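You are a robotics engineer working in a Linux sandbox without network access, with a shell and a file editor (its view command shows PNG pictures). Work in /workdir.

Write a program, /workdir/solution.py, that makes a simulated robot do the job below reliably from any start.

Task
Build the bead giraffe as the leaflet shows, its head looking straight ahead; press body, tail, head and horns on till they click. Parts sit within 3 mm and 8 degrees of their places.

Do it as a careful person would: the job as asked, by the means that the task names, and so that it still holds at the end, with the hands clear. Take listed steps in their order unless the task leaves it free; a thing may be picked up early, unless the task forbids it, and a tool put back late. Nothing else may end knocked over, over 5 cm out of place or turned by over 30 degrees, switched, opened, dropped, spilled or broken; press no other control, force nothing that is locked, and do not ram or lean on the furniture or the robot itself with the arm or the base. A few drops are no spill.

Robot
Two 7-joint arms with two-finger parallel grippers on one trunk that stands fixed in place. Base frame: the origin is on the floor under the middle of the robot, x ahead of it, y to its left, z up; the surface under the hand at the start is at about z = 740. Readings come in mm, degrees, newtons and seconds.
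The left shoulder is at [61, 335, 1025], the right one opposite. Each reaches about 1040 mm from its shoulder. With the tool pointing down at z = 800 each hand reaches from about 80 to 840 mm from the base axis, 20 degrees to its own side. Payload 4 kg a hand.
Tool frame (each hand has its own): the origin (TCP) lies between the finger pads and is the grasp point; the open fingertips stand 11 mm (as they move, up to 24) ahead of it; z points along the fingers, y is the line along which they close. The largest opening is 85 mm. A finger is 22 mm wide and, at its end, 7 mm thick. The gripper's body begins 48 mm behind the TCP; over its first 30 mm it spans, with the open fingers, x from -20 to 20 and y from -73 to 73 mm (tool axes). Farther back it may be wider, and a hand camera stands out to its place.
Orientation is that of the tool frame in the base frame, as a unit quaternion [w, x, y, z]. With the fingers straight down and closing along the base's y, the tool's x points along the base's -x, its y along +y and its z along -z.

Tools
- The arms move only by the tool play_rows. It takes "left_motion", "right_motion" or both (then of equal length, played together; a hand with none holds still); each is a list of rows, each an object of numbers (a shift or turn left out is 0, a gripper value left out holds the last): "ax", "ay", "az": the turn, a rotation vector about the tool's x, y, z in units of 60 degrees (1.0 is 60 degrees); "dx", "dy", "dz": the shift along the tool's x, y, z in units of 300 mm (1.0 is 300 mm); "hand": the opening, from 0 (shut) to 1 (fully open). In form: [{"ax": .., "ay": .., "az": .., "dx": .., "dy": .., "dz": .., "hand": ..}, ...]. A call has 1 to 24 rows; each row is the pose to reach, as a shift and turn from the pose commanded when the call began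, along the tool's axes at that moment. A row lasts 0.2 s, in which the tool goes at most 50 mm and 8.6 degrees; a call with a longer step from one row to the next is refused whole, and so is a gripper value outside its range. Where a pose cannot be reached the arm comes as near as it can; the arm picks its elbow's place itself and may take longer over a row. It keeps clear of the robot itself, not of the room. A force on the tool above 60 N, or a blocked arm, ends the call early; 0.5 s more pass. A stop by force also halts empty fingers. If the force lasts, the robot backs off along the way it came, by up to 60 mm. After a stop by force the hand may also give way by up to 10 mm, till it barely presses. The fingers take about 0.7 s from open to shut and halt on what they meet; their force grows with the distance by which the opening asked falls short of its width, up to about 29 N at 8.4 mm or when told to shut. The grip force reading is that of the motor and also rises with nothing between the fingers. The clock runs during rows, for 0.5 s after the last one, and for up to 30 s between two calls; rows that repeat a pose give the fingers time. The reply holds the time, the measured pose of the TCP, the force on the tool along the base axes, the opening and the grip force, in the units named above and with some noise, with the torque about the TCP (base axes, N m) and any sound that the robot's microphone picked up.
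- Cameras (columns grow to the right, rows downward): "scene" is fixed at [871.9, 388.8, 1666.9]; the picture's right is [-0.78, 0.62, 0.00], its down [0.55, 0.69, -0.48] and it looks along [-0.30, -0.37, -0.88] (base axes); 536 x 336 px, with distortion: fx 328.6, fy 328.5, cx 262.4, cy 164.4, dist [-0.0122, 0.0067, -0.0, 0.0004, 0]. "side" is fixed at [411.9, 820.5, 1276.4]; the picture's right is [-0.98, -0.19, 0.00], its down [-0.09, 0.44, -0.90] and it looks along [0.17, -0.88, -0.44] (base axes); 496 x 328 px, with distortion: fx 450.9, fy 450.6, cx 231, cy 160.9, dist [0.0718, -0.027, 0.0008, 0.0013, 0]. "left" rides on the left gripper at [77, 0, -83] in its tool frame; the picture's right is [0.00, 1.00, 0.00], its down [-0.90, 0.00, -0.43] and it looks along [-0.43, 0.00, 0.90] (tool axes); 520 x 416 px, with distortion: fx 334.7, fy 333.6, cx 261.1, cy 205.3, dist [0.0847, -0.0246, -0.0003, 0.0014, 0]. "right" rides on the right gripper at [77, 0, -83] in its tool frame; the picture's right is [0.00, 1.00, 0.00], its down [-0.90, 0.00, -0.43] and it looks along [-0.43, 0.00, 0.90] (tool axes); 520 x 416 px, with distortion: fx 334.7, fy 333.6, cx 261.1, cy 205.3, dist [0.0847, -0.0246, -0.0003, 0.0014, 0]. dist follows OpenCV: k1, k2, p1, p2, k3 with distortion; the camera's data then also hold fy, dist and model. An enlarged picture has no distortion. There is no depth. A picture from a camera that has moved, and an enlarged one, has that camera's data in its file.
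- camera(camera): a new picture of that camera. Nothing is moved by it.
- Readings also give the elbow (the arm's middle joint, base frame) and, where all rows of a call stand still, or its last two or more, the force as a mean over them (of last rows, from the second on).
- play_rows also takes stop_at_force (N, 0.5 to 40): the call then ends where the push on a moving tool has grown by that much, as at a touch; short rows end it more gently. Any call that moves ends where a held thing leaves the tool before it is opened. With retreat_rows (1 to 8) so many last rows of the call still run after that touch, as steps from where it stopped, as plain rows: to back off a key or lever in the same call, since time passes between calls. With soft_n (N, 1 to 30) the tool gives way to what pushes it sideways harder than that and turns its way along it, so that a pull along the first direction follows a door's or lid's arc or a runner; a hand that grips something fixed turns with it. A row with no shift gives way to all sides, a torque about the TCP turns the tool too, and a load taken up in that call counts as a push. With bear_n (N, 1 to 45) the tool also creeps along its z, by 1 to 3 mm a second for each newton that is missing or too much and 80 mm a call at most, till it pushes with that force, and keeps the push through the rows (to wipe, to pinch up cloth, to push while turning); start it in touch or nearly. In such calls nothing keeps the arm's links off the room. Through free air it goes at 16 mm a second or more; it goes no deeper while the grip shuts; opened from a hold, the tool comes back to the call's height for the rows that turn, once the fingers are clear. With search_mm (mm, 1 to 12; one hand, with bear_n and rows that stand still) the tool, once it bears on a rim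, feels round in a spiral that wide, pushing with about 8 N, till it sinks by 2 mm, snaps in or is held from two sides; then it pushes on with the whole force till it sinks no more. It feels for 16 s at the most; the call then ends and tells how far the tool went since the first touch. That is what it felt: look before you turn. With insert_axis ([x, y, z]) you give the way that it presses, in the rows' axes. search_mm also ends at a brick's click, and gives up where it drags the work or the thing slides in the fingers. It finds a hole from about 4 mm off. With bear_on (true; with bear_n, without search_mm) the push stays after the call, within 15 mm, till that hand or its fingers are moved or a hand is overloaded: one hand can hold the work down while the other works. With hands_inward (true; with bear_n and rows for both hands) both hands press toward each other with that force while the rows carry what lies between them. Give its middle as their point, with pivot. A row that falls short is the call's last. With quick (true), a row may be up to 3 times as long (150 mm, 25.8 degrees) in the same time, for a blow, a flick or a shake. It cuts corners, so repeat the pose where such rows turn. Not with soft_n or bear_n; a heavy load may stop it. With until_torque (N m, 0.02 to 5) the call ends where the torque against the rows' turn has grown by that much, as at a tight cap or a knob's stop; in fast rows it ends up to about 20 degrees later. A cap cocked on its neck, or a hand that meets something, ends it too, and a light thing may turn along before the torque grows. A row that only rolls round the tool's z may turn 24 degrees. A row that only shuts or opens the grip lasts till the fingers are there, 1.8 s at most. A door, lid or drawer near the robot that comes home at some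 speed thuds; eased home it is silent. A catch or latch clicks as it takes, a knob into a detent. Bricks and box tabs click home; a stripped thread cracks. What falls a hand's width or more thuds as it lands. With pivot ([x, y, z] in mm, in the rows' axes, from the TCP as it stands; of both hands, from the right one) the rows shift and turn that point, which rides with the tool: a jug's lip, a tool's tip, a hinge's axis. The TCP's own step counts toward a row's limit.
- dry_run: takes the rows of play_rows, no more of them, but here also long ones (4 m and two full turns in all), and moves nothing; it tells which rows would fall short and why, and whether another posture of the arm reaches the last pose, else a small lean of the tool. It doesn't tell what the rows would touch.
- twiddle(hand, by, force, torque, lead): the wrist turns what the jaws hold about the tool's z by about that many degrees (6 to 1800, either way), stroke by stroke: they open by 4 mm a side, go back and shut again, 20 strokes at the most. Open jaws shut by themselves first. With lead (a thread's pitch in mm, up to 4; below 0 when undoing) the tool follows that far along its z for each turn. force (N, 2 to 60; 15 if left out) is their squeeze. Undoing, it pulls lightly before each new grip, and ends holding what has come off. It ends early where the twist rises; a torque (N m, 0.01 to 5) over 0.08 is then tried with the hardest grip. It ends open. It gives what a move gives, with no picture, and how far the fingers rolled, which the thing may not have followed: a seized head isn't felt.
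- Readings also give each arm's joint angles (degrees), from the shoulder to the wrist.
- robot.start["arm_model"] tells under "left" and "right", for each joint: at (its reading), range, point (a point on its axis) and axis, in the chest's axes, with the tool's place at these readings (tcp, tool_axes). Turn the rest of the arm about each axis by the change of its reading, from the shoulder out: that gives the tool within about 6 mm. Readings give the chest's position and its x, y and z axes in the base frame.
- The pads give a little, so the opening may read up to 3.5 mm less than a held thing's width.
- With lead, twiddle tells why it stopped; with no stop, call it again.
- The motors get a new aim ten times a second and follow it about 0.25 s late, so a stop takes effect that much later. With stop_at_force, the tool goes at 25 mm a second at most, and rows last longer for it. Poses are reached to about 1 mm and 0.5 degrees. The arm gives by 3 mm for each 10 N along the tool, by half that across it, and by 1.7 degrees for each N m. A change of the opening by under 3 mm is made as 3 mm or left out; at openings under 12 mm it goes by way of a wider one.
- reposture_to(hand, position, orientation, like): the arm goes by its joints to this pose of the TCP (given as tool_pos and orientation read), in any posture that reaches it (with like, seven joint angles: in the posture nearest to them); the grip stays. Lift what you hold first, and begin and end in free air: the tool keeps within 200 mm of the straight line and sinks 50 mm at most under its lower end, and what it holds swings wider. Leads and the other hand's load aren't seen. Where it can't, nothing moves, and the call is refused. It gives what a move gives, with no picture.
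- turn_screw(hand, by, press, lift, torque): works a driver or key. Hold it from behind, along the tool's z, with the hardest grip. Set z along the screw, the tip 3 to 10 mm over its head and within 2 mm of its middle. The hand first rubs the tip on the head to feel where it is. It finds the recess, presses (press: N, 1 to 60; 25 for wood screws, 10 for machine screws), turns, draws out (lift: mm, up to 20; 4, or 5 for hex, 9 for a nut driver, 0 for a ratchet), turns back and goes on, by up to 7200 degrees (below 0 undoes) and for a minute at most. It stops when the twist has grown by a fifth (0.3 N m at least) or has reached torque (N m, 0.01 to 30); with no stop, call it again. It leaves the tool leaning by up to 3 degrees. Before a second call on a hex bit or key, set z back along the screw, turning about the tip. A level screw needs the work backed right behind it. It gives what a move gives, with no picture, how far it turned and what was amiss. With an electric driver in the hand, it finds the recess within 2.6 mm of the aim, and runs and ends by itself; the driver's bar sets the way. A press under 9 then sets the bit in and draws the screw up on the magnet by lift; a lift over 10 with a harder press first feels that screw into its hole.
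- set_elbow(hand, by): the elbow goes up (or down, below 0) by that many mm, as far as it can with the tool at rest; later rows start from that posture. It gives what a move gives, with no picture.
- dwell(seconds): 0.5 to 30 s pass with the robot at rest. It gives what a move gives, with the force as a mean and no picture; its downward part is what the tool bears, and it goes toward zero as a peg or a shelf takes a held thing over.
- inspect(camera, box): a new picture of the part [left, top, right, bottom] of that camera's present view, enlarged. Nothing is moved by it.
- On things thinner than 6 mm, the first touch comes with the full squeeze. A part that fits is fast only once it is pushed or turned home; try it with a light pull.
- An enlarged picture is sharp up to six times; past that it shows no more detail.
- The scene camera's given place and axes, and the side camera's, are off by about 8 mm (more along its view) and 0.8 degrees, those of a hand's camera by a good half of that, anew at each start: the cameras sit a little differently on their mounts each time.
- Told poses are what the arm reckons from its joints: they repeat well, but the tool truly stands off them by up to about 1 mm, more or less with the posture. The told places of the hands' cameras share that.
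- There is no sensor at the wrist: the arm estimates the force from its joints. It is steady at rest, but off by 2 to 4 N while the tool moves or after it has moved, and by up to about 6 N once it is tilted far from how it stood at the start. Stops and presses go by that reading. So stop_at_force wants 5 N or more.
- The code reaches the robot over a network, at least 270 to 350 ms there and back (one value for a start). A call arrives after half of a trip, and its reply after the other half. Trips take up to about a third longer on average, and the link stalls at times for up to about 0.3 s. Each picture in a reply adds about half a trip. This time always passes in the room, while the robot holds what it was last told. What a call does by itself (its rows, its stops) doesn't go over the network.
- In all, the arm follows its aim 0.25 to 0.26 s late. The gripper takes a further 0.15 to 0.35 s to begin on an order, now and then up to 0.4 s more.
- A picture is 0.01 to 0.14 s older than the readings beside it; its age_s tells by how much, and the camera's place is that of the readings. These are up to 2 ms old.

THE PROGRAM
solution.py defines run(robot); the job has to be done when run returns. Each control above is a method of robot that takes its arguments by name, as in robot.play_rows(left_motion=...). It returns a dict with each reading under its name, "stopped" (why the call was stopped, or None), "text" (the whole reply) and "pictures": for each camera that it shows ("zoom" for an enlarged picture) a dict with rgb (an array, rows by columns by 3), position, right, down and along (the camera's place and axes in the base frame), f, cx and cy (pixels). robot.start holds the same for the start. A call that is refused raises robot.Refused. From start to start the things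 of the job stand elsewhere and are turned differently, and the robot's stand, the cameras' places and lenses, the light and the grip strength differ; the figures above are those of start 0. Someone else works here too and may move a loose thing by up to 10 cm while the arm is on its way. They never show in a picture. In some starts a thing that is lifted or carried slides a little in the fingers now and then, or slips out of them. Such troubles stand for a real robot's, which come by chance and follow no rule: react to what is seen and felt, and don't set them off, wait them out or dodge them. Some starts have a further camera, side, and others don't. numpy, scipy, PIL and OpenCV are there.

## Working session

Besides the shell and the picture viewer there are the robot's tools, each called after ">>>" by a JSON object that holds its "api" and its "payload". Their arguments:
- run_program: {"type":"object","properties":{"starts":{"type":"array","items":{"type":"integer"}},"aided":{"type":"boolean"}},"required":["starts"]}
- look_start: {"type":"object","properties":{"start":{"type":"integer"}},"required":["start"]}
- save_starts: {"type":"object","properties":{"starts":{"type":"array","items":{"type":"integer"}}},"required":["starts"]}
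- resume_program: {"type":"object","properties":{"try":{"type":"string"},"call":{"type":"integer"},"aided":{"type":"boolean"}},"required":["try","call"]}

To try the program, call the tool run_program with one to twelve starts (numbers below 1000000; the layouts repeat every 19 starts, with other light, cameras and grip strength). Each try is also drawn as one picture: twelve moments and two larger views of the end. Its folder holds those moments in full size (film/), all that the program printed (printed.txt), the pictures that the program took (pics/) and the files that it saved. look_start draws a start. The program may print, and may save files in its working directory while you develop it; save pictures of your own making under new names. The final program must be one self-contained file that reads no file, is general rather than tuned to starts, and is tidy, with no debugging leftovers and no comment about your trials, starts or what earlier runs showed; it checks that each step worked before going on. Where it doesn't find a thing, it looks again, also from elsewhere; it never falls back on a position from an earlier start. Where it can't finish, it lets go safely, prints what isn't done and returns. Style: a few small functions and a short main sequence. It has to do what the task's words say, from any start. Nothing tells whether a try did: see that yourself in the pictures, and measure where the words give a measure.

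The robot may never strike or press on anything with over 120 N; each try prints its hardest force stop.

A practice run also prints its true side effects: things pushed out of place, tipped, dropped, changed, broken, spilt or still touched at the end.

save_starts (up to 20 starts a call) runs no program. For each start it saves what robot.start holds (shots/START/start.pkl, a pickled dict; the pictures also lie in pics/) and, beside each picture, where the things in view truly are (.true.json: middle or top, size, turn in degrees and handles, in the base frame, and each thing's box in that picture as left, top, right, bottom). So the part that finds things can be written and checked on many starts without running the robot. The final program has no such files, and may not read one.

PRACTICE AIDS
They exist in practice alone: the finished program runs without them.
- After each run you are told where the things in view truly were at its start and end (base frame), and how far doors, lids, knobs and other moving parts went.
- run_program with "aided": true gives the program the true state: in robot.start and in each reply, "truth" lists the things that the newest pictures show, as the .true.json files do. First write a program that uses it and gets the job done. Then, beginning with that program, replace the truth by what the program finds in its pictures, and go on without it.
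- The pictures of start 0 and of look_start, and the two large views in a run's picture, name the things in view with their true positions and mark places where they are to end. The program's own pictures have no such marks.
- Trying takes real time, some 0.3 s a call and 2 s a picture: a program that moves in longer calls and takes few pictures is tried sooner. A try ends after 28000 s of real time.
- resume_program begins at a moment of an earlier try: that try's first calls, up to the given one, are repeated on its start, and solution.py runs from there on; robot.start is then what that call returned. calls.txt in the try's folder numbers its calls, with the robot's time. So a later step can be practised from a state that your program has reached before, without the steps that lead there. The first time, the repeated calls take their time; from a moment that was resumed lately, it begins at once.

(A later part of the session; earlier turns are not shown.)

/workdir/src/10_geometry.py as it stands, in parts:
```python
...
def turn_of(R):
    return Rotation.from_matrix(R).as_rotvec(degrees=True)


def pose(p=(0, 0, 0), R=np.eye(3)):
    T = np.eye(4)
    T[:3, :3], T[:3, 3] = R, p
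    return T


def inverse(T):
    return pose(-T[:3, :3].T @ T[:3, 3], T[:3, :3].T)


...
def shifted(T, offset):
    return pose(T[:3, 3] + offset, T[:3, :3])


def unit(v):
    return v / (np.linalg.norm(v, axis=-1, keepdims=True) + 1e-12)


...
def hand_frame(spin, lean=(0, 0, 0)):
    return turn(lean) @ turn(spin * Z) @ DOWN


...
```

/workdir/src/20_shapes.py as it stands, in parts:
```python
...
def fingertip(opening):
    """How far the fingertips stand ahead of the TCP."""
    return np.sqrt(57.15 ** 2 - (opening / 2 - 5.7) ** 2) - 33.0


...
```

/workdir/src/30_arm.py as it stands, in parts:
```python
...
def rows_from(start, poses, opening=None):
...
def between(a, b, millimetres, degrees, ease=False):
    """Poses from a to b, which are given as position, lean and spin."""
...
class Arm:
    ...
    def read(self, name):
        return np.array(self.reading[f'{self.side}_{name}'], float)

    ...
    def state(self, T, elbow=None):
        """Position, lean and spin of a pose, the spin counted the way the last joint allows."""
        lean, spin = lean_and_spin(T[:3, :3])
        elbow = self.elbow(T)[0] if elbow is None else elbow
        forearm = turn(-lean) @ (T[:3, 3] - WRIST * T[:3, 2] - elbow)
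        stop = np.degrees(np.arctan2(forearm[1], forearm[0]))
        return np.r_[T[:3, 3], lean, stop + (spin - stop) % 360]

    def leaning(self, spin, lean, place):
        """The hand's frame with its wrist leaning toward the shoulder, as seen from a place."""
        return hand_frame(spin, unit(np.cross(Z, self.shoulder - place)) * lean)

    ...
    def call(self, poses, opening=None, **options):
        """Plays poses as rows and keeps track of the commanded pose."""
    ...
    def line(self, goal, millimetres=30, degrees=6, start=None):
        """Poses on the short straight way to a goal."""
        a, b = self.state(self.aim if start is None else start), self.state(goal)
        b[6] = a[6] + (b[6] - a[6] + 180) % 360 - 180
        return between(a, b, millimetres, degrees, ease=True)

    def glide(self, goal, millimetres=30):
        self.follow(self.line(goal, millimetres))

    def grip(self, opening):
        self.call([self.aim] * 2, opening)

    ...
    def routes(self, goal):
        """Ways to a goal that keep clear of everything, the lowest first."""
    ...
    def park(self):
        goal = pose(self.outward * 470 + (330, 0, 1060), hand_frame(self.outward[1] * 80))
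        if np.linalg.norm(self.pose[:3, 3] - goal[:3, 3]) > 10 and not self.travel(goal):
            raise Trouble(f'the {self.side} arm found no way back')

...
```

```bash
cd /workdir && cat src/10_geometry.py src/20_shapes.py
```

```text
"""Builds the bead giraffe.

Every part is a few convex solids. The hand cameras are calibrated on the giraffe's base, the
parts are found by fitting their outlines to pictures from several sides, and grasps, regrasps
and routes are picked by checking a model of the hand against these solids. Units are mm and
degrees; a pose is a 4 x 4 matrix in the base frame.
"""
import itertools
from collections import namedtuple

import cv2
import numpy as np
from scipy import ndimage
from scipy.optimize import least_squares
from scipy.spatial.transform import Rotation

X, Y, Z = np.eye(3)
DOWN = np.diag([-1.0, 1.0, -1.0])


class Trouble(Exception):
    """A step did not work out; the table has to be looked at again."""


# ---------------------------------------------------------------- poses

def turn(vector):
    return cv2.Rodrigues(np.radians(np.asarray(vector, float)))[0]


def turn_of(R):
    return Rotation.from_matrix(R).as_rotvec(degrees=True)


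def pose(p=(0, 0, 0), R=np.eye(3)):
    T = np.eye(4)
    T[:3, :3], T[:3, 3] = R, p
    return T


def inverse(T):
    return pose(-T[:3, :3].T @ T[:3, 3], T[:3, :3].T)


def apply(T, points):
    return np.asarray(points) @ np.swapaxes(T[..., :3, :3], -1, -2) + T[..., None, :3, 3]


def point(T, p):
    return T[:3, :3] @ p + T[:3, 3]


def shifted(T, offset):
    return pose(T[:3, 3] + offset, T[:3, :3])


def unit(v):
    return v / (np.linalg.norm(v, axis=-1, keepdims=True) + 1e-12)


def angle(a, b):
    return np.degrees(np.arccos(np.clip((unit(a) * unit(b)).sum(-1), -1, 1)))


def swing(a, b):
    """The rotation vector that takes direction a to direction b the shortest way."""
    return unit(np.cross(a, b) + 1e-9 * np.cross(a, [0.3, 0.9, 0.1])) * angle(a, b)


def hand_frame(spin, lean=(0, 0, 0)):
    return turn(lean) @ turn(spin * Z) @ DOWN


def lean_and_spin(R):
    lean = swing(-Z, R[:, 2])
    x = turn(-lean) @ R[:, 0]
    return lean, np.degrees(np.arctan2(-x[1], -x[0]))


# ---------------------------------------------------------------- shapes

WARM, YELLOW, RED, WOOD, GREEN, DARK = range(6)

# A convex solid, or with a normal a flat mark on a face; colour names the channel that shows it.
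Solid = namedtuple('Solid', 'points colour round normal weight', defaults=(False, None, 1.0))


def lathe(profile, colour, x=0, y=0, **more):
    a = np.radians(np.arange(0, 360, 12))
    rings = [np.c_[x + r * np.cos(a), y + r * np.sin(a), np.full(len(a), z)] for r, z in profile]
    return Solid(np.concatenate(rings), colour, True, **more)


def box(low, high, colour=WARM, chamfer=0, **more):
    low, high = np.array(low, float), np.array(high, float)
    signs = np.array(list(itertools.product((-1, 1), repeat=3)))
    corners = [(low + high) / 2 + signs * ((high - low) / 2 - chamfer * (1 - e)) for e in np.eye(3)]
    return Solid(np.concatenate(corners), colour, **more)


def hole(r, x, y, z, facing=1):
    return lathe([(r, z)], DARK, x, y, normal=facing * Z)


def rod(x, y, foot, top):
    return lathe([(3, foot), (3, top - 1), (2, top)], WOOD, x, y)


def pin():
    return lathe([(1.9, -PIN), (2.5, 0.6 - PIN), (2.5, 0)], WOOD)


def bead(r, height, colour):
    barrel = [(r - 0.9, 0), (r - 0.15, 3), (r - 0.15, height - 3), (r - 0.9, height)]
    return [lathe(barrel, colour), hole(3.35, 0, 0, height - 0.8), hole(3.35, 0, 0, 0.8, -1)]


def ear(side):
    outline = [(-28, 10, 18), (-28, 10, 24), (-34, 13.5, 16), (-34, 13.5, 26), (-44, 19, 22)]
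    return Solid(np.array([(x, side * (y + t), z) for x, y, z in outline for t in (-1, 1)], float), RED, weight=0.0)


PIN = 9.3
LEG_RODS = [(33, 19), (33, -19), (-33, 14), (-33, -14)]
NECK_ROD, TAIL_HOLE, HORN_HOLES, NECK_SOCKET = (33, 0), (-41, 0), [(-13, 10), (-13, -10)], (-10, 0)
BALL = [(11.3 * np.cos(a), 19.7 + 11.3 * np.sin(a)) for a in np.linspace(-1.2, 1.5, 11)]
SHAPES = {
    'base': [box((-69.7, -49.6, 0), (69.7, 49.6, 20), GREEN, 2, weight=0.3)]
            + [rod(x, y, 20, 94) for x, y in LEG_RODS]
            + [lathe([(2.4, 20)], YELLOW, 56.1, y, normal=Z) for y in (-25, 25)],
    'hoof': bead(10.5, 16, RED),
    'leg': bead(9, 45, YELLOW),
    'orange': bead(12, 16, RED),
    'yellow': bead(12, 16, YELLOW),
    'body': [box((-50.9, -27, 0), (50.9, 27, 36), WARM, 2.7), rod(*NECK_ROD, 36, 145), hole(2.7, *TAIL_HOLE, 36)],
    'head': [box((-28.8, -17.7, 0), (28.8, 17.7, 28), WARM, 2.4), box((11.7, -17.7, 0), (28.8, 17.7, 28), RED, 2.4),
             ear(1), ear(-1)] + [hole(2.7, x, y, 28) for x, y in HORN_HOLES],
    'horn': [lathe([(4.5, 9.5), (6.1, 12.4), (6.1, 19), (4.2, 21.6), (0.5, 22.8)], RED),
             lathe([(4, 0), (4, 9.5)], RED), pin()],
    'tail': [lathe(BALL, RED, weight=0.5), lathe([(4.5, 0), (4.5, 10)], YELLOW), pin()],
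    'block': [box((-65, -20, 0), (65, 20, 16), WARM, 1)],
}
BEADS, PEGS = ('hoof', 'leg', 'orange', 'yellow'), ('horn', 'tail')


def bounds(solid):
    low, high = solid.points.min(0), solid.points.max(0)
    return (low + high) / 2, (high - low) / 2


def distance(solid, points):
    """Signed distance of points to the box or cylinder around a solid."""
    middle, half = bounds(solid)
    q = np.abs(points - middle)
    if solid.round:
        q = np.stack([np.hypot(q[..., 0], q[..., 1]) - half[0], q[..., 2] - half[2]], -1)
    else:
        q = q - half
    return np.linalg.norm(np.maximum(q, 0), axis=-1) + np.minimum(q.max(-1), 0)


def skin(solid, spacing, pad=0.0):
    """Points on the surface of a solid, as rows of x, y, z and a safety pad."""
    middle, half = bounds(solid)
    axes = [np.linspace(-1, 1, int(2 * h / spacing) + 2) for h in half]
    grid = np.stack(np.meshgrid(*axes), -1).reshape(-1, 3)
    grid = grid[np.abs(grid).max(1) > 0.999]
    if solid.round:
        grid[:, :2] = unit(grid[:, :2]) * np.abs(grid[:, :2]).max(1, keepdims=True)
    return np.c_[middle + grid * half, np.full(len(grid), pad)]


class Thing:
    def __init__(self, kind, T, shape=None):
        self.kind, self.pose, self.shape = kind, T, shape or SHAPES[kind]
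        self.solids = [s for s in self.shape if s.normal is None]
        self.middle = bounds(self.solids[0])[0]

    @property
    def centre(self):
        return point(self.pose, self.middle)

    def at(self, T):
        return Thing(self.kind, T, self.shape)

    def corners(self):
        return apply(self.pose, np.concatenate([s.points for s in self.solids]))

    def skin(self, spacing=7):
        points = np.concatenate([skin(s, spacing) for s in self.solids])
        return np.c_[apply(self.pose, points[:, :3]), points[:, 3]]

    def distance(self, points):
        local = apply(inverse(self.pose), points)
        return np.min([distance(s, local) for s in self.solids], axis=0)


def fingertip(opening):
    """How far the fingertips stand ahead of the TCP."""
    return np.sqrt(57.15 ** 2 - (opening / 2 - 5.7) ** 2) - 33.0


def hand_skin(opening, pads=True, cache={}):
    """Points on the hand and wrist in the tool frame."""
    key = round(opening), pads
    if key not in cache:
        y, tip = key[0] / 2, fingertip(key[0])
        finger = [skin(box((-7, y + 7, tip - 42), (7, y + 13, tip - 6)), 7, 1),
                  skin(box((-14, y + 3, tip - 58), (14, y + 31, tip - 40)), 10, 2),
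                  skin(box((-19, y * 0.6 + 4, -98), (19, 64 + y / 5, tip - 58)), 16, 4)]
        if pads:
            finger.append(skin(box((-11, y, tip - 37.5), (11, y + 7.5, tip)), 5))
        finger = np.concatenate(finger)
        body = [skin(box((-15, -25, -98), (15, 25, -48)), 10, 2),
                skin(lathe([(39, -145), (39, -96)], WARM), 18, 6),
                skin(box((-58, -20, -120), (-36, 20, -78)), 16, 6),
                skin(box((36, -15, -122), (102, 15, -74)), 16, 8),
                skin(box((40, -48, -178), (92, 48, -148)), 24, 12),
                skin(lathe([(48, -355), (48, -145)], WARM), 32, 18)]
        cache[key] = np.concatenate([finger, finger * [1, -1, 1, 1]] + body)
    return cache[key]


def clearance(poses, points, things, most=30.0):
    """For each pose, the least gap between the padded points and the things."""
    where = apply(np.reshape(poses, (-1, 4, 4)), points[:, :3])
    flat, pads = where.reshape(-1, 3), np.tile(points[:, 3], len(where))
    gaps = np.full(len(flat), most)
    for thing in things:
        corners = thing.corners()
        low, high = corners.min(0) - most, corners.max(0) + most
        near = np.flatnonzero(flat[:, 2] < high[2])
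        near = near[((flat[near] > low) & (flat[near] < high)).all(1)]
        if len(near):
            gaps[near] = np.minimum(gaps[near], thing.distance(flat[near]) - pads[near])
    return gaps.reshape(len(where), -1).min(1)
```

```bash
cd /workdir && cat src/30_arm.py src/40_vision.py; cat dev/t_survey.py dev/build.py
```

```text
# ---------------------------------------------------------------- arms

UPPER_ARM, FOREARM, WRIST = 421.0, 314.5, 309.5
CAMERA_FACING = 25.6  # the hand camera is tilted by this toward the fingers


def rows_from(start, poses, opening=None):
    rows = []
    for T in poses:
        step = inverse(start) @ T
        values = [*(step[:3, 3] / 300), *(turn_of(step[:3, :3]) / 60)]
        rows.append(dict(zip(('dx', 'dy', 'dz', 'ax', 'ay', 'az'), map(float, values))))
        if opening is not None:
            rows[-1]['hand'] = float(np.clip(opening / 85, 0, 1))
    return rows


def between(a, b, millimetres, degrees, ease=False):
    """Poses from a to b, which are given as position, lean and spin."""
    span = b - a
    n = max(np.linalg.norm(span[:3]) / millimetres, (np.linalg.norm(span[3:6]) + abs(span[6])) / degrees)
    steps = np.ones(int(n) + 1)
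    if ease and n > 1:
        steps = np.r_[0.35, 0.7, steps[1:], 0.7, 0.35]
    states = a + np.outer(np.cumsum(steps) / steps.sum(), span)
    return [pose(s[:3], hand_frame(s[6], s[3:6])) for s in states]


class Arm:
    def __init__(self, robot, world, side):
        self.robot, self.world, self.side = robot, world, side
        self.outward = Y if side == 'left' else -Y
        self.reading = robot.start
        self.shoulder = np.add(robot.start['chest position'], robot.start['arm_model'][side]['point'][1])
        self.aim = self.pose
        picture = robot.start['pictures'][side]
        self.mount = inverse(self.pose) @ camera_pose(picture)
        self.lens = picture['f'], np.array([picture['cx'], picture['cy']]), np.array(picture['rgb'].shape[1::-1])
        self.correction = np.eye(4)
        self.white = np.ones(3)
        self.load = None  # the held thing, posed in the tool frame

    def read(self, name):
        return np.array(self.reading[f'{self.side}_{name}'], float)

    @property
    def pose(self):
        return pose(self.read('tool_pos'), Rotation.from_quat(np.roll(self.read('orientation'), -1)).as_matrix())

    @property
    def opening(self):
        return float(self.read('opening'))

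    # -- reach

    def elbow(self, T):
        """Where the elbow will be about, and the distance from shoulder to wrist."""
        line = T[..., :3, 3] - WRIST * T[..., :3, 2] - self.shoulder
        span = np.linalg.norm(line, axis=-1, keepdims=True)
        along = (UPPER_ARM ** 2 - FOREARM ** 2 + span ** 2) / (2 * span)
        across = unit(np.cross(Z, line)) * self.outward[1]
        up = unit(Z - unit(line) * unit(line)[..., 2:])
        height = np.sqrt(np.maximum(UPPER_ARM ** 2 - along ** 2, 0))
        return self.shoulder + unit(line) * along + height * (0.9 * up + 0.436 * across), span[..., 0]

    def strain(self, T):
        """0 where the arm is at ease, rising toward its limits, and infinite beyond them."""
        elbow, span = self.elbow(T)
        forearm = T[..., :3, 3] - WRIST * T[..., :3, 2] - elbow
        bend = angle(forearm, T[..., :3, 2])
        local = np.einsum('...i,...ij->...j', forearm, T[..., :3, :3])
        roll = np.abs(np.degrees(np.arctan2(local[..., 1], local[..., 0])))
        slack = np.stack([(726 - span) / 35, (span - 290) / 60, (114 - bend) / 12, (bend - 12) / 20, (172 - roll) / 20])
        return np.where(slack.min(0) > 0, (np.maximum(1 - slack, 0) ** 2).sum(0), np.inf)

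    def state(self, T, elbow=None):
        """Position, lean and spin of a pose, the spin counted the way the last joint allows."""
        lean, spin = lean_and_spin(T[:3, :3])
        elbow = self.elbow(T)[0] if elbow is None else elbow
        forearm = turn(-lean) @ (T[:3, 3] - WRIST * T[:3, 2] - elbow)
        stop = np.degrees(np.arctan2(forearm[1], forearm[0]))
        return np.r_[T[:3, 3], lean, stop + (spin - stop) % 360]

    def leaning(self, spin, lean, place):
        """The hand's frame with its wrist leaning toward the shoulder, as seen from a place."""
        return hand_frame(spin, unit(np.cross(Z, self.shoulder - place)) * lean)

    # -- moving

    def call(self, poses, opening=None, **options):
        """Plays poses as rows and keeps track of the commanded pose."""
        rows = rows_from(self.aim, poses, opening)
        self.reading = self.robot.play_rows(**{self.side + '_motion': rows}, **options)
        miss = inverse(poses[-1]) @ self.pose
        if options or self.reading['stopped'] or np.linalg.norm(miss[:3, 3]) > 2.5:
            self.aim = self.pose
        else:
            self.aim = poses[-1] @ pose(0.3 * miss[:3, 3], turn(0.3 * turn_of(miss[:3, :3])))
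        return self.reading

    def follow(self, poses, opening=None):
        poses = poses + poses[-1:]
        for i in range(0, len(poses), 20):
            reply = self.call(poses[i:i + 20], opening)
            if reply['stopped']:
                raise Trouble(f"the {self.side} arm was stopped: {reply['stopped']}")
        if np.linalg.norm(self.pose[:3, 3] - poses[-1][:3, 3]) > 20:
            raise Trouble(f'the {self.side} arm fell short')

    def line(self, goal, millimetres=30, degrees=6, start=None):
        """Poses on the short straight way to a goal."""
        a, b = self.state(self.aim if start is None else start), self.state(goal)
        b[6] = a[6] + (b[6] - a[6] + 180) % 360 - 180
        return between(a, b, millimetres, degrees, ease=True)

    def glide(self, goal, millimetres=30):
        self.follow(self.line(goal, millimetres))

    def grip(self, opening):
        self.call([self.aim] * 2, opening)

    def in_reach(self, poses):
        if len(poses) > 24:
            poses = [poses[i] for i in np.linspace(0, len(poses) - 1, 24).round().astype(int)]
        try:
            reply = self.robot.dry_run(**{self.side + '_motion': rows_from(self.aim, poses)})
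        except self.robot.Refused:
            return False
        return 'fall short' not in reply['text']

    def skin(self, opening=None):
        hand = hand_skin(self.opening if opening is None else opening)
        return hand if self.load is None else np.concatenate([hand, self.load.skin()])

    def routes(self, goal):
        """Ways to a goal that keep clear of everything, the lowest first."""
        a, b = self.state(self.aim, self.read('elbow')), self.state(goal)
        points, things = self.skin(), self.world.obstacles()
        margin = min(12, clearance([self.aim, goal], points, things).min() - 1)
        low = max(a[2], b[2])
        for extra, height in itertools.product((0, 360, -360), (None, *np.arange(low, 1200, 40))):
            end = b + np.eye(7)[6] * extra
            if abs(end[6] - a[6]) > 350:
                continue
            stops = [a, end]
            if height is not None:
                stops[1:1] = [self.drawn_in(np.r_[s[:2], height, s[3:]]) for s in stops]
            legs = [(p, q) for p, q in zip(stops, stops[1:]) if np.abs(p - q).max() > 0.01] or [(a, end)]
            if all(clearance(between(p, q, 15, 8), points, things, 15).min() >= margin for p, q in legs):
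                yield legs

    def drawn_in(self, state):
        """The state, moved toward the shoulder if it lies beyond the arm's length."""
        while self.elbow(pose(state[:3], hand_frame(state[6], state[3:6])))[1] > 726 and state[0] > 300:
            state[:2] += 8 * unit(self.shoulder - state[:3])[:2]
        return state

    def travel(self, goal, beyond=()):
        """Goes to a goal if there is a way, and the poses beyond it can be reached from there."""
        for legs in itertools.islice(self.routes(goal), 0, 12, 2):
            if self.in_reach([T for p, q in legs for T in between(p, q, 150, 40)] + list(beyond)):
                speed = (47, 8) if self.load is None else (36, 7)
                path = []
                for p, q in legs:
                    path += path[-1:] + between(p, q, *speed, ease=True)
                self.follow(path)
                return True
        return False

    def park(self):
        goal = pose(self.outward * 470 + (330, 0, 1060), hand_frame(self.outward[1] * 80))
        if np.linalg.norm(self.pose[:3, 3] - goal[:3, 3]) > 10 and not self.travel(goal):
            raise Trouble(f'the {self.side} arm found no way back')

    # -- looking

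    def picture(self, box):
        reply = self.robot.inspect(camera=self.side, box=[float(b) for b in box])
        return View(reply['pictures']['zoom'], self)

    def zoom(self, target, size):
        """An enlarged picture that takes in a ball of the given size about a place."""
        f, centre, extent = self.lens
        q = point(inverse(self.pose @ self.mount @ self.correction), target)
        middle = centre + f * q[:2] / q[2]
        half = np.minimum(f * size / 2 * np.linalg.norm(q) / q[2] ** 2 * np.array([1.25, 1]), extent / 2)
        middle = np.clip(middle, half, extent - half)
        return self.picture([*(middle - half), *(middle + half)])

    def viewpoint(self, R, target, reach, ahead=18, aside=0):
        """The pose that shows a place at these angles from the fingers' direction."""
        ray = unit(np.array([-np.tan(np.radians(ahead)), np.tan(np.radians(aside)), 1]))
        return pose(target - R @ (self.mount[:3, 3] + reach * ray), R)

    def visit(self, goals):
        """Goes to the first of the goals that is free and can be reached."""
        for goal in goals:
            free = np.isfinite(self.strain(goal)) and clearance(goal, self.skin(), self.world.obstacles())[0] > 12
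            if free and self.travel(goal):
                return True
        return False


# ---------------------------------------------------------------- pictures and fitting

def camera_pose(picture):
    axes = np.stack([picture['right'], picture['down'], picture['along']], 1)
    return pose(picture['position'], Rotation.from_matrix(axes).as_matrix())


def ramp(x, zero, one):
    return np.clip((x - zero) / (one - zero), 0, 1)


def colour_channels(image):
    """How well each pixel fits each of the colours."""
    hue, sat, value = cv2.split(cv2.cvtColor(image + 2, cv2.COLOR_RGB2HSV))
    hue = (hue + 60) % 360 - 60
    warm = ramp(sat, 0.22, 0.5) * ramp(hue, -15, -5) * ramp(hue, 75, 58)
    channels = [warm,
                warm * ramp(hue, 34, 42) * ramp(sat, 0.4, 0.7),
                warm * ramp(hue, 39, 32) * ramp(sat, 0.3, 0.55),
                ramp(sat, 0.18, 0.4) * ramp(hue, 22, 28) * ramp(hue, 62, 44) * ramp(sat, 0.9, 0.74),
                ramp(sat, 0.3, 0.6) * ramp(hue, 62, 80) * ramp(hue, 140, 125),
                np.log(260 / value) / 5]
    return [(255 * np.clip(c, 0, 1)).astype(np.uint8) for c in channels]


class View:
    def __init__(self, picture, arm):
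        self.arm, self.rgb, self.told = arm, picture['rgb'], camera_pose(picture)
        self.f, self.centre = picture['f'], np.array([picture['cx'], picture['cy']])
        self.size = np.array(self.rgb.shape[1::-1])
        self.develop()

    def develop(self):
        """Applies what is known by now of the camera's mount and colour cast."""
        self.pose = self.told @ self.arm.correction
        image = cv2.GaussianBlur(self.rgb * np.float32(1 / self.arm.white), (0, 0), 0.7)
        self.channels = colour_channels(image)

    def project(self, points):
        q = (points - self.pose[:3, 3]) @ self.pose[:3, :3]
        return q[..., :2] / q[..., 2:] * self.f + self.centre, q

    def sees(self, pixels, border=3):
        return ((pixels > border) & (pixels < self.size - 1 - border)).all(-1)


import pickle,time
class W0:
    def obstacles(self): return [Thing('table',pose(),[box((150,-700,600),(1200,700,890))]),Thing('leaflet',pose((800,0,740),turn(-55*Y)),[box((0,-700,-300),(450,700,0))])]
def run(robot):
    w=W0(); arms=[Arm(robot,w,s) for s in('left','right')]
    raw={}; insp=robot.inspect
    T=[t for t in robot.start['truth'] if 'base' in t['name']][0]; P=np.array(T['centre'])
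    log=[]
    def picture(self,box):
        c=robot.inspect(camera=self.side,box=[float(b) for b in box])['pictures']['zoom']; log.append((tag,self.side,c))
    Arm.picture=picture
    t=time.time()
    arms[1].park()
    for arm in arms:
        s=arm.outward[1]; tag='survey'
        for x,y,spin in [(330,400,0),(520,400,0),(680,400,0),(660,120,0),(520,120,0),(330,120,0),(420,200,180),(570,200,180),(720,200,180)]:
            p=np.array([x,y*s,1000.])
            if arm.visit(pose(p,arm.leaning(s*(spin+10),l+(18 if x>700 else 0),p)) for l in range(0,40,6)):
                for b in([0,0,325,260],[195,0,520,260]): arm.picture(b)
            else: print('no view',arm.side,x,y,spin)
        tag='cal'
        for spin,lean,aside in [(200,28,0),(290,0,0),(200,0,0),(110,0,0),(110,28,0),(20,0,15),(20,28,-10)]:
            if arm.visit(arm.viewpoint(arm.leaning(s*spin,l,P),P,270,12,aside) for l in range(lean,50,6)): arm.zoom(P,150)
            else: print('no cal',arm.side,spin,lean)
        arm.park()
    print(time.time()-t)
    pickle.dump(dict(log=log,start=robot.start),open('survey.pkl','wb'))
import sys,glob
files=sorted(glob.glob('/workdir/src/*.py'))
s=''.join(open(f).read() for f in files)
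open('/workdir/dev/sol.py','w').write(s)
for a in sys.argv[1:]: s+='\n\n'+open('/workdir/dev/'+a).read()
open('/workdir/solution.py','w').write(s)
compile(s,'solution.py','exec'); print(s.count('\n'),'lines')
```

```bash
cd /workdir && cat dev/p0.py dev/cal0.py dev/m.py dev/mont.py
```

```text
import numpy as np, cv2
from scipy.spatial.transform import Rotation
from scipy.optimize import least_squares
def turn(v): return cv2.Rodrigues(np.asarray(v,float))[0]
def pose(p=(0,0,0),R=np.eye(3)):
    T=np.eye(4); T[:3,:3]=R; T[:3,3]=p; return T
def apply(T,P): return P@T[:3,:3].T+T[:3,3]
def inv(T): return pose(-T[:3,:3].T@T[:3,3],T[:3,:3].T)
def rot(ax,d): return Rotation.from_euler(ax,d,degrees=True).as_matrix()
def ramp(x,a,b): return np.clip((x-a)/(b-a),0,1)
WARM,YELLOW,RED,WOOD,GREEN,DARK=range(6)
def channels(rgb,gain):
    im=cv2.GaussianBlur(rgb.astype(np.float32)*gain.astype(np.float32),(0,0),.7)+2
    h,s,v=cv2.split(cv2.cvtColor(im,cv2.COLOR_RGB2HSV))
    h=(h+60)%360-60
    warm=ramp(s,.22,.52)*ramp(h,-15,-5)*ramp(h,75,58)
    return [warm, warm*ramp(h,34,42)*ramp(s,.45,.7), warm*ramp(h,39,32)*ramp(s,.35,.6),
            ramp(s,.18,.40)*ramp(h,22,28)*ramp(h,62,44)*ramp(s,.9,.74), ramp(s,.3,.6)*ramp(h,62,80)*ramp(h,140,125), -np.log(v)/.6]
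class View:
    def __init__(s,c,gain=np.ones(3)):
        s.told=pose(c['position'],Rotation.from_matrix(np.stack([c['right'],c['down'],c['along']],1)).as_matrix())
        s.f=c['f']; s.c=np.array([c['cx'],c['cy']]); s.rgb=c['rgb']; s.ch=channels(c['rgb'],gain); s.T=s.told; s.im=cv2.GaussianBlur(c['rgb'].astype(np.float32),(0,0),.6)
    def project(s,P):
        Q=(P-s.T[:3,3])@s.T[:3,:3]
        return Q[:,:2]/Q[:,2:]*s.f+s.c,Q
def lathe(prof,x=0,y=0,n=32):
    a=np.arange(n)*2*np.pi/n
    return np.concatenate([np.c_[x+r*np.cos(a),y+r*np.sin(a),np.full(n,z)] for r,z in prof])
def cyl(r,z0,z1,c=0,x=0,y=0): return lathe([(r-c,z0),(r,z0+c),(r,z1-c),(r-c,z1)],x,y)
def box(lo,hi,c=0):
    lo,hi=np.array(lo,float),np.array(hi,float); S=np.array([[i,j,k] for i in(-1,1) for j in(-1,1) for k in(-1,1)])
    return np.concatenate([(lo+hi)/2+S*((hi-lo)/2-c*(1-e)) for e in np.eye(3)])
def edges(view,shape,T,reach,step=1.5):
    out=[]
    for P,col,*nrm in shape:
        X=apply(T,P); uv,Q=view.project(X)
        if nrm and (T[:3,2]*nrm[0])@(view.T[:3,3]-X[0])<.3*np.linalg.norm(view.T[:3,3]-X[0]): continue
        px=view.f/Q[:,2].mean()
        i=cv2.convexHull(uv.astype(np.float32),returnPoints=False)[:,0]; j=np.roll(i,-1)
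        d=uv[j]-uv[i]; L=np.hypot(*d.T); cum=np.r_[0,np.cumsum(L)]
        n=int(np.clip(cum[-1]/px/step,16,120)); s=(np.arange(n)+.5)*cum[-1]/n
        k=np.searchsorted(cum,s)-1; t=((s-cum[k])/L[k])[:,None]
        Y=X[i[k]]*(1-t)+X[j[k]]*t; u,Q=view.project(Y)
        N=np.c_[d[k,1],-d[k,0]]/L[k,None]
        m,w=10,3; ds=max(reach*px/m,.6); o=np.arange(-m-w,m+w+1)*ds
        pts=(u[:,None]+N[:,None]*o[None,:,None]).astype(np.float32)
        prof=cv2.remap(view.ch[col],pts,None,cv2.INTER_LINEAR,borderMode=cv2.BORDER_REPLICATE)
        c=np.cumsum(np.pad(prof,((0,0),(1,0))),1)
        r=((c[:,w:-w-1]-c[:,:-2*w-1])-(c[:,2*w+1:]-c[:,w+1:-w]))/w
        b=np.argmax(r*(1-.3*(np.arange(-m,m+1)/m)**2),1); a=np.arange(n); st=np.clip(r[a,b],0,1)
        g=np.clip(prof[:,:-1]-prof[:,1:],0,None); win=g[a[:,None],b[:,None]+np.arange(2*w)]**2+1e-9
        off=((win*(np.arange(2*w)-w+.5)).sum(1)/win.sum(1)+b-m)*ds
        if reach<=1.5:
            o=off[:,None]+np.arange(-6,7)*.5
            pts=(u[:,None]+N[:,None]*o[:,:,None]).astype(np.float32)
            pr=cv2.remap(view.im,pts,None,cv2.INTER_LINEAR,borderMode=cv2.BORDER_REPLICATE)
            g=((pr[:,2:]-pr[:,:-2])**2).sum(2)**2*np.hanning(13)[1:-1]**.5+1e-9
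            off=(g*o[:,1:-1]).sum(1)/g.sum(1)
        ok=(u>2).all(1)&(u<np.array(view.rgb.shape[1::-1])-3).all(1)
        G=np.c_[N,-(N*Q[:,:2]).sum(1)/Q[:,2]]@view.T[:3,:3].T
        out.append(np.c_[Y,G,off*Q[:,2]/view.f,st*ok*(st>.25),u,N,off])
    return np.concatenate(out)
def fit(shape,T,views,reaches=(8,8,5,5,3,3,1.5,1.5,1,1),step=1.5):
    mid=np.concatenate([s[0] for s in shape]); size=np.ptp(mid,axis=0).max()/2; mid=mid.mean(0)
    for reach in reaches:
        E=np.concatenate([edges(v,shape,T,reach,step) for v in views]); c=apply(T,mid)
        J=np.c_[E[:,3:6],np.cross(E[:,:3]-c,E[:,3:6])/size]; x=np.zeros(6)
        for _ in range(3):
            w=E[:,7]/(1+((E[:,6]-J@x)/(reach*.3))**2)
            x=np.linalg.solve(J.T@(J*w[:,None])+.3*np.eye(6),J.T@(w*E[:,6]))
        R=turn(x[3:]/size); T=pose(c+x[:3]-R@c,R)@T
    return T,np.mean(E[:,7]/(1+(E[:,6]/.4)**2))
def draw(view,shape,T,reach=1):
    im=np.clip(view.rgb*1.4,0,255).astype(np.uint8); E=edges(view,shape,T,reach,.7)
    for e in E:
        u=np.round(e[8:10]).astype(int)
        if 0<=u[0]<520 and 0<=u[1]<416: cv2.circle(im,tuple(map(int,u)),1,(0,0,255) if e[7]>0 and abs(e[6])<.4 else (255,0,255),-1)
    return im
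def small(x): return pose(x[:3],turn(np.asarray(x[3:])/100))
def measure(make,p0,T,views,iters=8,names=None,perview=False):
    """fit the shape's parameters and the pose together"""
    p=np.array(p0,float); Ts=[T]*len(views)
    for it in range(iters):
        reach=[3,3,2,2,1,1,1,1,1,1,1,1][it]
        if perview: Ts=[fit(make(*p),t,[v],(reach,)*2)[0] for t,v in zip(Ts,views)]
        else: T=fit(make(*p),T,views,(reach,)*2)[0]; Ts=[T]*len(views)
        rows=[]
        for v,t in zip(views,Ts):
            for k,s in enumerate(make(*p)):
                try: E=edges(v,[s],t,reach,.7)
                except ValueError: continue
                def sup(q): 
                    u,Q=v.project(apply(t,make(*q)[k][0])); return (E[:,10:12]@u.T).max(1)*Q[:,2].mean()/v.f
                s0=sup(p); D=np.stack([(sup(p+e*.02)-s0)/.02 for e in np.eye(len(p))],1)
                c=t[:3,3]; J=np.c_[E[:,3:6],np.cross(E[:,:3]-c,E[:,3:6])/30]
                if perview:
                    Z=np.zeros((len(E),6*len(views))); i=views.index(v); Z[:,6*i:6*i+6]=J; J=Z
                rows.append(np.c_[E[:,6],E[:,7],D,J])
        A=np.concatenate(rows); w=A[:,1]/(1+(A[:,0]/(.25*reach))**2); J=A[:,2:]
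        x=np.linalg.solve(J.T@(J*w[:,None])+1*np.eye(J.shape[1]),J.T@(w*A[:,0])); p+=x[:len(p)]
    print(dict(zip(make.__code__.co_varnames,np.round(p,2).tolist())),'mad',np.round(np.median(abs(A[A[:,1]>0,0])),3))
    return p,Ts[0]
import sys,pickle; sys.path.insert(0,'/workdir/dev')
from p0 import *; from mont import mont
np.set_printoptions(precision=2,suppress=True,linewidth=200)
o=pickle.load(open('/workdir/dev/views0.pkl','rb'))
V={k:[View(c) for c in o[k]] for k in o}
def base(L,W,h,c,r,top,cc,fx,fy,fr): return [(box([-L,-W,0],[L,W,h],c),GREEN)]+[(lathe([(r,h),(r,top-cc),(r-cc,top)],x,s*w),WOOD) for x,w in((33,19),(-33,14)) for s in(-1,1)]+[(lathe([(fr,h)],fx,s*fy),YELLOW) for s in(-1,1)]
p=[70,50,20,2,3,94,1,56,25,2.4]
T0=pose([535,-45,746],rot('z',-90))
Ts=[fit(base(*p),fit(base(*p)[:1],T0,[v],(12,12,8,8,4))[0],[v]) for v in V['base']]
def handeye(Ts,views):
    K=box([-50,-35,0],[50,35,90])[:8]
    def res(x): return np.concatenate([(apply(v.told@small(x[:6])@inv(v.T)@T,K)-apply(T0@small(x[6:]),K)).ravel() for T,v in zip(Ts,views)])
    s=least_squares(res,np.zeros(12),loss='soft_l1',f_scale=.5); print(s.x, '\n',s.fun.reshape(len(views),-1,3).mean(1).T,s.fun.reshape(len(views),-1).std(1)); return small(s.x[:6]),T0@small(s.x[6:])
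print([round(t[1],2) for t in Ts]); D,B=handeye([t[0] for t in Ts],V['base'])
for k in V:
    for v in V[k]: v.T=v.told@D
p,_=measure(base,p,B,V['base'],perview=True)
Ts=[fit(base(*p),B,[v],(2,1,1,1,1)) for v in V['base']]
mont([draw(v,base(*p),t[0]) for v,t in list(zip(V['base'],Ts))[1::2]],3,'a.png')
D,B=handeye([t[0] for t in Ts],V['base'])
pickle.dump(D,open('/workdir/dev/D0.pkl','wb'))
for k in V:
    for v in V[k]: v.T=v.told@D
p,_=measure(base,p,B,V['base'],perview=True)
import sys,glob; sys.path.insert(0,'/workdir/dev')
from mont import *
# usage: m.py out cols gain flip files...
out,cols,gain,flip=sys.argv[1],int(sys.argv[2]),float(sys.argv[3]),int(sys.argv[4])
ims=[]
for f in sys.argv[5:]:
    im=cv2.imread(f)[...,::-1]
    if flip: im=im[::-1,::-1]
    im=np.clip(im*gain,0,255).astype(np.uint8).copy()
    cv2.putText(im,f.split('/')[-1][:-4],(3,14),0,.5,(0,255,255),1); ims.append(im)
mont(ims,cols,out)
import pickle,sys,numpy as np,cv2
def ld(i): return pickle.load(open(f'/workdir/shots/{i}/start.pkl','rb'))
def mont(ims,cols,name,scale=1):
    h=max(i.shape[0] for i in ims); w=max(i.shape[1] for i in ims)
    rows=(len(ims)+cols-1)//cols
    M=np.zeros((rows*h,cols*w,3),np.uint8)
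    for k,i in enumerate(ims):
        M[k//cols*h:k//cols*h+i.shape[0],k%cols*w:k%cols*w+i.shape[1]]=i
    if scale!=1: M=cv2.resize(M,None,fx=scale,fy=scale,interpolation=cv2.INTER_CUBIC if scale>1 else cv2.INTER_AREA)
    cv2.imwrite('/workdir/v/'+name,M[...,::-1])
```

```bash
cd /workdir && ls runs/009_start6 runs/009_start6/* | head -40; cat runs/009_start6/printed.txt; sed -n 1,60p runs/009_start6/calls.txt | cut -c1-200; cat shots/0/pics/000_scene.true.json | head -c 1500
```

```text
runs/009_start6/calls.txt
runs/009_start6/film.png
runs/009_start6/printed.txt
runs/009_start6/solution.py
runs/009_start6/survey.pkl

runs/009_start6:
calls.txt
film
film.png
pics
printed.txt
solution.py
survey.pkl

runs/009_start6/film:
00_0s.png
01_21s.png
02_31s.png
03_47s.png
04_63s.png
05_78s.png
06_93s.png
07_113s.png
08_137s.png
09_164s.png
10_184s.png
11_212s.png

runs/009_start6/pics:
000_left.json
000_left.png
000_right.json
000_right.png
000_scene.json
000_scene.png
000_side.json
000_side.png
006_zoom.json
006_zoom.png
no view left 420 200 180
no view left 570 200 180
no view left 720 200 180
no cal left 200 28
no cal left 200 0
221.56094694137573
1 0.2 s dry_run
2 3.9 s play_rows
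3 4.2 s dry_run
4 8.3 s play_rows
5 8.6 s inspect
6 9.2 s inspect
7 9.7 s dry_run
8 12.4 s play_rows
9 12.8 s inspect
10 13.3 s inspect
11 13.8 s dry_run
12 16.3 s play_rows
13 16.7 s inspect
14 17.2 s inspect
15 17.8 s dry_run
16 20.6 s play_rows
17 21.0 s inspect
18 21.5 s inspect
19 22.1 s dry_run
20 24.4 s play_rows
21 24.8 s inspect
22 25.3 s inspect
23 25.8 s dry_run
24 28.5 s play_rows
25 28.9 s inspect
26 29.4 s inspect
27 29.9 s dry_run
28 30.3 s dry_run
29 30.7 s dry_run
30 31.1 s dry_run
31 31.5 s dry_run
32 31.8 s dry_run
33 32.2 s dry_run
34 32.5 s dry_run
35 32.9 s dry_run
36 33.2 s dry_run
37 33.6 s dry_run
38 34.0 s dry_run
39 34.5 s dry_run
40 34.9 s dry_run
41 35.3 s dry_run
42 35.7 s dry_run
43 36.0 s dry_run
44 36.4 s dry_run
45 36.8 s dry_run
46 37.1 s dry_run
47 37.5 s dry_run
48 37.9 s dry_run
49 38.3 s dry_run
50 38.8 s dry_run
51 39.1 s dry_run
52 39.5 s dry_run
53 39.9 s dry_run
54 40.3 s dry_run
55 40.7 s dry_run
56 41.0 s dry_run
57 41.4 s dry_run
58 41.8 s dry_run
59 42.1 s dry_run
60 42.6 s dry_run
{"time_s": 0.0, "things": [{"name": "giraffe base", "centre": [535.0, -45.0, 793.0], "size": [140.0, 100.0, 94.0], "yaw": -90.0, "tilt": 0, "foot_top_z": [746.0, 840.0], "box": [231, 126, 283, 175]}, {"name": "hoof bead", "centre": [395.0, 123.0, 748.0], "size": [21.0, 21.0, 16.0], "yaw": 171.0, "tilt": 0, "foot_top_z": [740.0, 756.0], "box": [321, 159, 328, 166]}, {"name": "leg bead", "centre": [627.0, 2.0, 768.0], "size": [18.0, 18.0, 45.0], "yaw": 114.0, "tilt": 0, "foot_top_z": [746.0, 791.0], "box": [241, 169, 246, 181]}, {"name": "hoof bead", "centre": [495.0, -144.0, 754.0], "size": [21.0, 21.0, 16.0], "yaw": -121.0, "tilt": 0, "foot_top_z": [746.0, 762.0], "box": [244, 122, 251, 129]}, {"name": "leg bead", "centre": [641.0, 53.0, 768.0], "size":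 [18.0, 18.0, 45.0], "yaw": -108.0, "tilt": 0, "foot_top_z": [746.0, 791.0], "box": [247, 185, 254, 195]}, {"name": "hoof bead", "centre": [292.0, 116.0, 748.0], "size": [21.0, 21.0, 16.0], "yaw": 31.0, "tilt": 0, "foot_top_z": [740.0, 756.0], "box": [341, 140, 349, 148]}, {"name": "leg bead", "centre": [609.0, 158.0, 768.0], "size": [18.0, 18.0, 45.0], "yaw": 62.0, "tilt": 0, "foot_top_z": [746.0, 791.0], "box": [278, 204, 286, 214]}, {"name": "hoof bead", "centre": [561.0, 106.0, 754.0], "size": [21.0, 21.0, 16.0], "yaw": 99.0, "tilt": 0, "foot_top_z": [746.0, 762.0], "box": [278, 185, 286, 193]}, {"name": "leg bead", "centre": [646.0, 171.0, 768.0], "size": [18.0, 18.0, 45.0], "yaw": 0.0, "tilt": 0, "foot_top_z": [746.0, 791
```

View /workdir/start0/pics/000_scene.png

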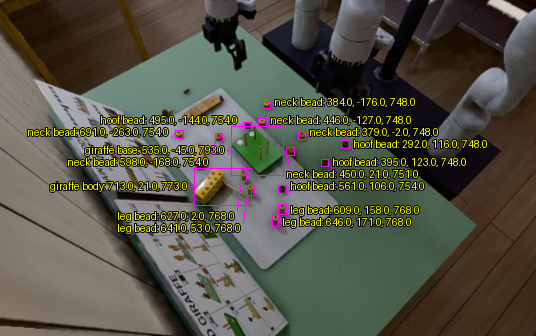

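```bash
cd /workdir && cat > dev/t1.py <<'EOF'
class W0:
    def obstacles(self): return []
def run(robot):
    import pickle
    s0=pickle.load(open('/workdir/shots/6/start.pkl','rb'))
    st=dict(robot.start); st['pictures']=s0['pictures']; st['arm_model']=s0['arm_model']
    class R: start=st; dry_run=robot.dry_run; Refused=robot.Refused
    arm=Arm(R,W0(),'left')
    print(arm.read('joint angles'),arm.read('elbow'),arm.state(arm.aim,arm.read('elbow')).round())
    p=np.array([420,200,1000.]); goal=pose(p,arm.leaning(190,0,p))
    print(arm.state(goal).round())
    for legs in itertools.islice(arm.routes(goal),0,1):
        P=[T for p,q in legs for T in between(p,q,150,40)]
        print(robot.dry_run(left_motion=rows_from(arm.aim,P))['text'])
    print(s0['arm_model'])
EOF
python3 dev/build.py t1.py
```

```text
504 lines
```

>>> {"api": "resume_program", "payload": {"try": "009_start6", "call": 26}}

```text
start 6: the program ran to its end; ended at 30 s after 1 calls; force stops 0; side effects: none; picture: runs/010_start6/film.png
truly, at the start (base frame, mm): giraffe base middle [635.0, -45.0, 793.0], turned -90.0 degrees; hoof bead middle [534.0, -144.0, 748.0], turned 114.0 degrees; leg bead middle [795.0, -137.0, 768.0], turned -69.0 degrees; hoof bead middle [497.0, -29.0, 748.0], turned 108.0 degrees; leg bead middle [739.0, 94.0, 768.0], turned 121.0 degrees; hoof bead middle [672.0, -178.0, 754.0], turned 85.0 degrees; leg bead middle [859.0, 126.0, 768.0], turned -164.0 degrees; hoof bead middle [545.0, 27.0, 750.0], turned 100.0 degrees; leg bead middle [716.0, 52.0, 768.0], turned -122.0 degrees; neck bead middle [640.0, 53.0, 754.0], turned -84.0 degrees; neck bead middle [427.0, -157.0, 748.0], turned 138.0 degrees; neck bead middle [591.0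, -154.0, 754.0], turned 31.0 degrees; neck bead middle [612.0, -229.0, 754.0], turned 113.0 degrees; neck bead middle [753.0, -144.0, 754.0], turned -106.0 degrees; neck bead middle [767.0, -237.0, 754.0], turned 35.0 degrees; giraffe body middle [807.0, -37.0, 773.0], turned 138.0 degrees
truly, at the end (base frame, mm): giraffe base middle [635.0, -45.0, 793.0], turned -90.0 degrees; hoof bead middle [534.0, -144.0, 748.0], turned 114.0 degrees; leg bead middle [795.0, -137.0, 768.0], turned -69.0 degrees; hoof bead middle [497.0, -29.0, 748.0], turned 108.0 degrees; leg bead middle [739.0, 94.0, 768.0], turned 121.0 degrees; hoof bead middle [672.0, -178.0, 754.0], turned 85.0 degrees; leg bead middle [859.0, 126.0, 768.0], turned -164.0 degrees; hoof bead middle [545.0, 27.0, 750.0], turned 100.0 degrees; leg bead middle [716.0, 52.0, 768.0], turned -122.0 degrees; neck bead middle [640.0, 53.0, 754.0], turned -84.0 degrees; neck bead middle [427.0, -157.0, 748.0], turned 138.0 degrees; neck bead middle [591.0, -154.0, 754.0], turned 31.0 degrees; neck bead middle [612.0, -229.0, 754.0], turned 113.0 degrees; neck bead middle [753.0, -144.0, 754.0], turned -106.0 degrees; neck bead middle [767.0, -237.0, 754.0], turned 35.0 degrees; giraffe body middle [807.0, -37.0, 773.0], turned 138.0 degrees
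[-13.   17.7 -64.1 105.6  17.1  67.5 113.2] [ 176.9  365.9 1426.9] [330. 120. 999.   0.   0.   0.  10.]
[ 420.  200. 1000.    0.   -0.    0.  190.]
left hand would fall short: row 5 (row 5: joint 6, 7 at its end (1 is at the shoulder); short by 7.0 mm and 81.0 degrees; another posture of the arm reaches the last pose)
{'left': {'at': [-5.79, 27.84, -37.73, 78.81, 16.91, 79.01, 148.09], 'range': [[-175.0, 175.0], [-126.0, 126.0], [-175.0, 175.0], [2.0, 145.0], [-175.0, 175.0], [-117.0, 117.0], [-175.0, 175.0]], 'point': [[60.0, 330.0, -128.4], [59.5, 335.3, 0.0], [156.6, 351.6, 186.0], [251.4, 356.1, 373.9], [422.2, 242.6, 336.0], [510.3, 187.5, 315.7], [510.2, 187.3, 148.3]], 'axis': [[0.0, 0.0, -1.0], [-0.1008, 0.9949, 0.0], [0.4646, 0.0471, 0.8843], [0.4586, 0.8415, -0.2858], [0.8333, -0.5189, -0.1907], [0.5286, 0.8489, -0.0002], [-0.0001, -0.0001, -1.0]], 'slides': [False, False, False, False, False, False, False], 'tcp': [510.2, 187.3, 6.2], 'tool_axes': [[-1.0, 0.0, 0.0001], [0.0, 1.0, -0.0001], [-0.0001, -0.0001, -1.0]]}, 'right': {'at': [-35.7, 20.11, -74.08, 89.8, 19.39, 84.74, 140.78], 'range': [[-175.0, 175.0], [-126.0, 126.0], [-175.0, 175.0], [2.0, 145.0], [-175.0, 175.0], [-117.0, 117.0], [-175.0, 175.0]], 'point': [[60.0, -330.0, -128.4], [56.9, -334.4, 0.0], [111.9, -381.8, 197.5], [167.0, -419.2, 397.2], [324.1, -283.1, 380.3], [405.7, -216.2, 370.7], [405.7, -216.0, 203.2]], 'axis': [[0.0, 0.0, 1.0], [0.5835, 0.8121, 0.0], [-0.2793, 0.2007, -0.939], [-0.5733, 0.7497, 0.3307], [-0.7713, -0.63, 0.091], [-0.6326, 0.7745, 0.0001], [-0.0005, -0.0005, 1.0]], 'slides': [False, False, False, False, False, False, False], 'tcp': [405.7, -216.0, 61.2], 'tool_axes': [[-1.0, -0.0004, -0.0005], [-0.0004, 1.0, 0.0005], [0.0005, 0.0005, -1.0]]}}
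```

```bash
cd /workdir && python3 - <<'EOF'
s=open('src/30_arm.py').read()
s=s.replace('''    rows = []
    for T in poses:
        step = inverse(start) @ T
        values = [*(step[:3, 3] / 300), *(turn_of(step[:3, :3]) / 60)]
''','''    rows, turned = [], np.zeros(3)
    for T in poses:
        step = inverse(start) @ T
        short = turn_of(step[:3, :3])
        turned = min(short, short - 360 * unit(short), key=lambda v: np.linalg.norm(v - turned))
        values = [*(step[:3, 3] / 300), *(turned / 60)]
''')
open('src/30_arm.py','w').write(s)
EOF
cat > dev/t_common.py <<'EOF'
np.set_printoptions(precision=1,suppress=True,linewidth=200)
class W0:
    def obstacles(self): return []
def tr(reply,name):
    return [(t['centre'],t['yaw'],t['tilt']) for t in reply['truth'] if name in t['name']]
def say(arm,tag):
    r=arm.reading; t=r['text']
    print(tag,'t=%.0f'%r['time'],arm.read('tool_pos'),'F',arm.read('contact_force'),'open',arm.opening,'|',r['stopped'],'|',' / '.join(l for l in t.split('\n') if not any(l.startswith(k) for k in('time','left_','right_','chest','truth')))[:400])
EOF
cat > dev/t1.py <<'EOF'
def run(robot):
    arm=Arm(robot,W0(),'left'); R=hand_frame(0)
    Arm(robot,W0(),'right').park()
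    def go(p,R=R): arm.glide(pose(p,R),45)
    tip=fingertip(21)
    go((561,106,860)); arm.grip(40); go((561,106,749+tip)); arm.grip(0); say(arm,'grip'); print(arm.reading.keys())
    go((561,106,900)); 
    for off in [(0,0),(2,0),(0,2),(3,0),(0,3.5)]:
        p=np.array([554+off[0],-78+off[1],840+3+tip]); go(p+8*Z); 
        if off==(0,0): arm.robot.inspect(camera='left',box=[160,150,360,310])
        arm.call(arm.line(pose(p-15*Z,R),4),stop_at_force=6); say(arm,f'down {off}')
        if arm.reading['stopped']:
            arm.call([arm.aim]*3,bear_n=8,search_mm=5); say(arm,'search')
        arm.glide(shifted(arm.pose,25*Z)); arm.robot.inspect(camera='left',box=[160,150,360,310])
    p=np.array([554,-78,843+tip]); go(p+8*Z)
    arm.call(arm.line(pose(p-25*Z,R),4),stop_at_force=6); say(arm,'last')
    arm.call(arm.line(pose(p-80*Z,R),4),stop_at_force=6); say(arm,'last')
    arm.grip(32); say(arm,'open'); go(p+30*Z)
    print(tr(robot.inspect(camera='left',box=[0,0,520,416]),'hoof'))
EOF
python3 dev/build.py t_common.py t1.py
```

```text
520 lines
```

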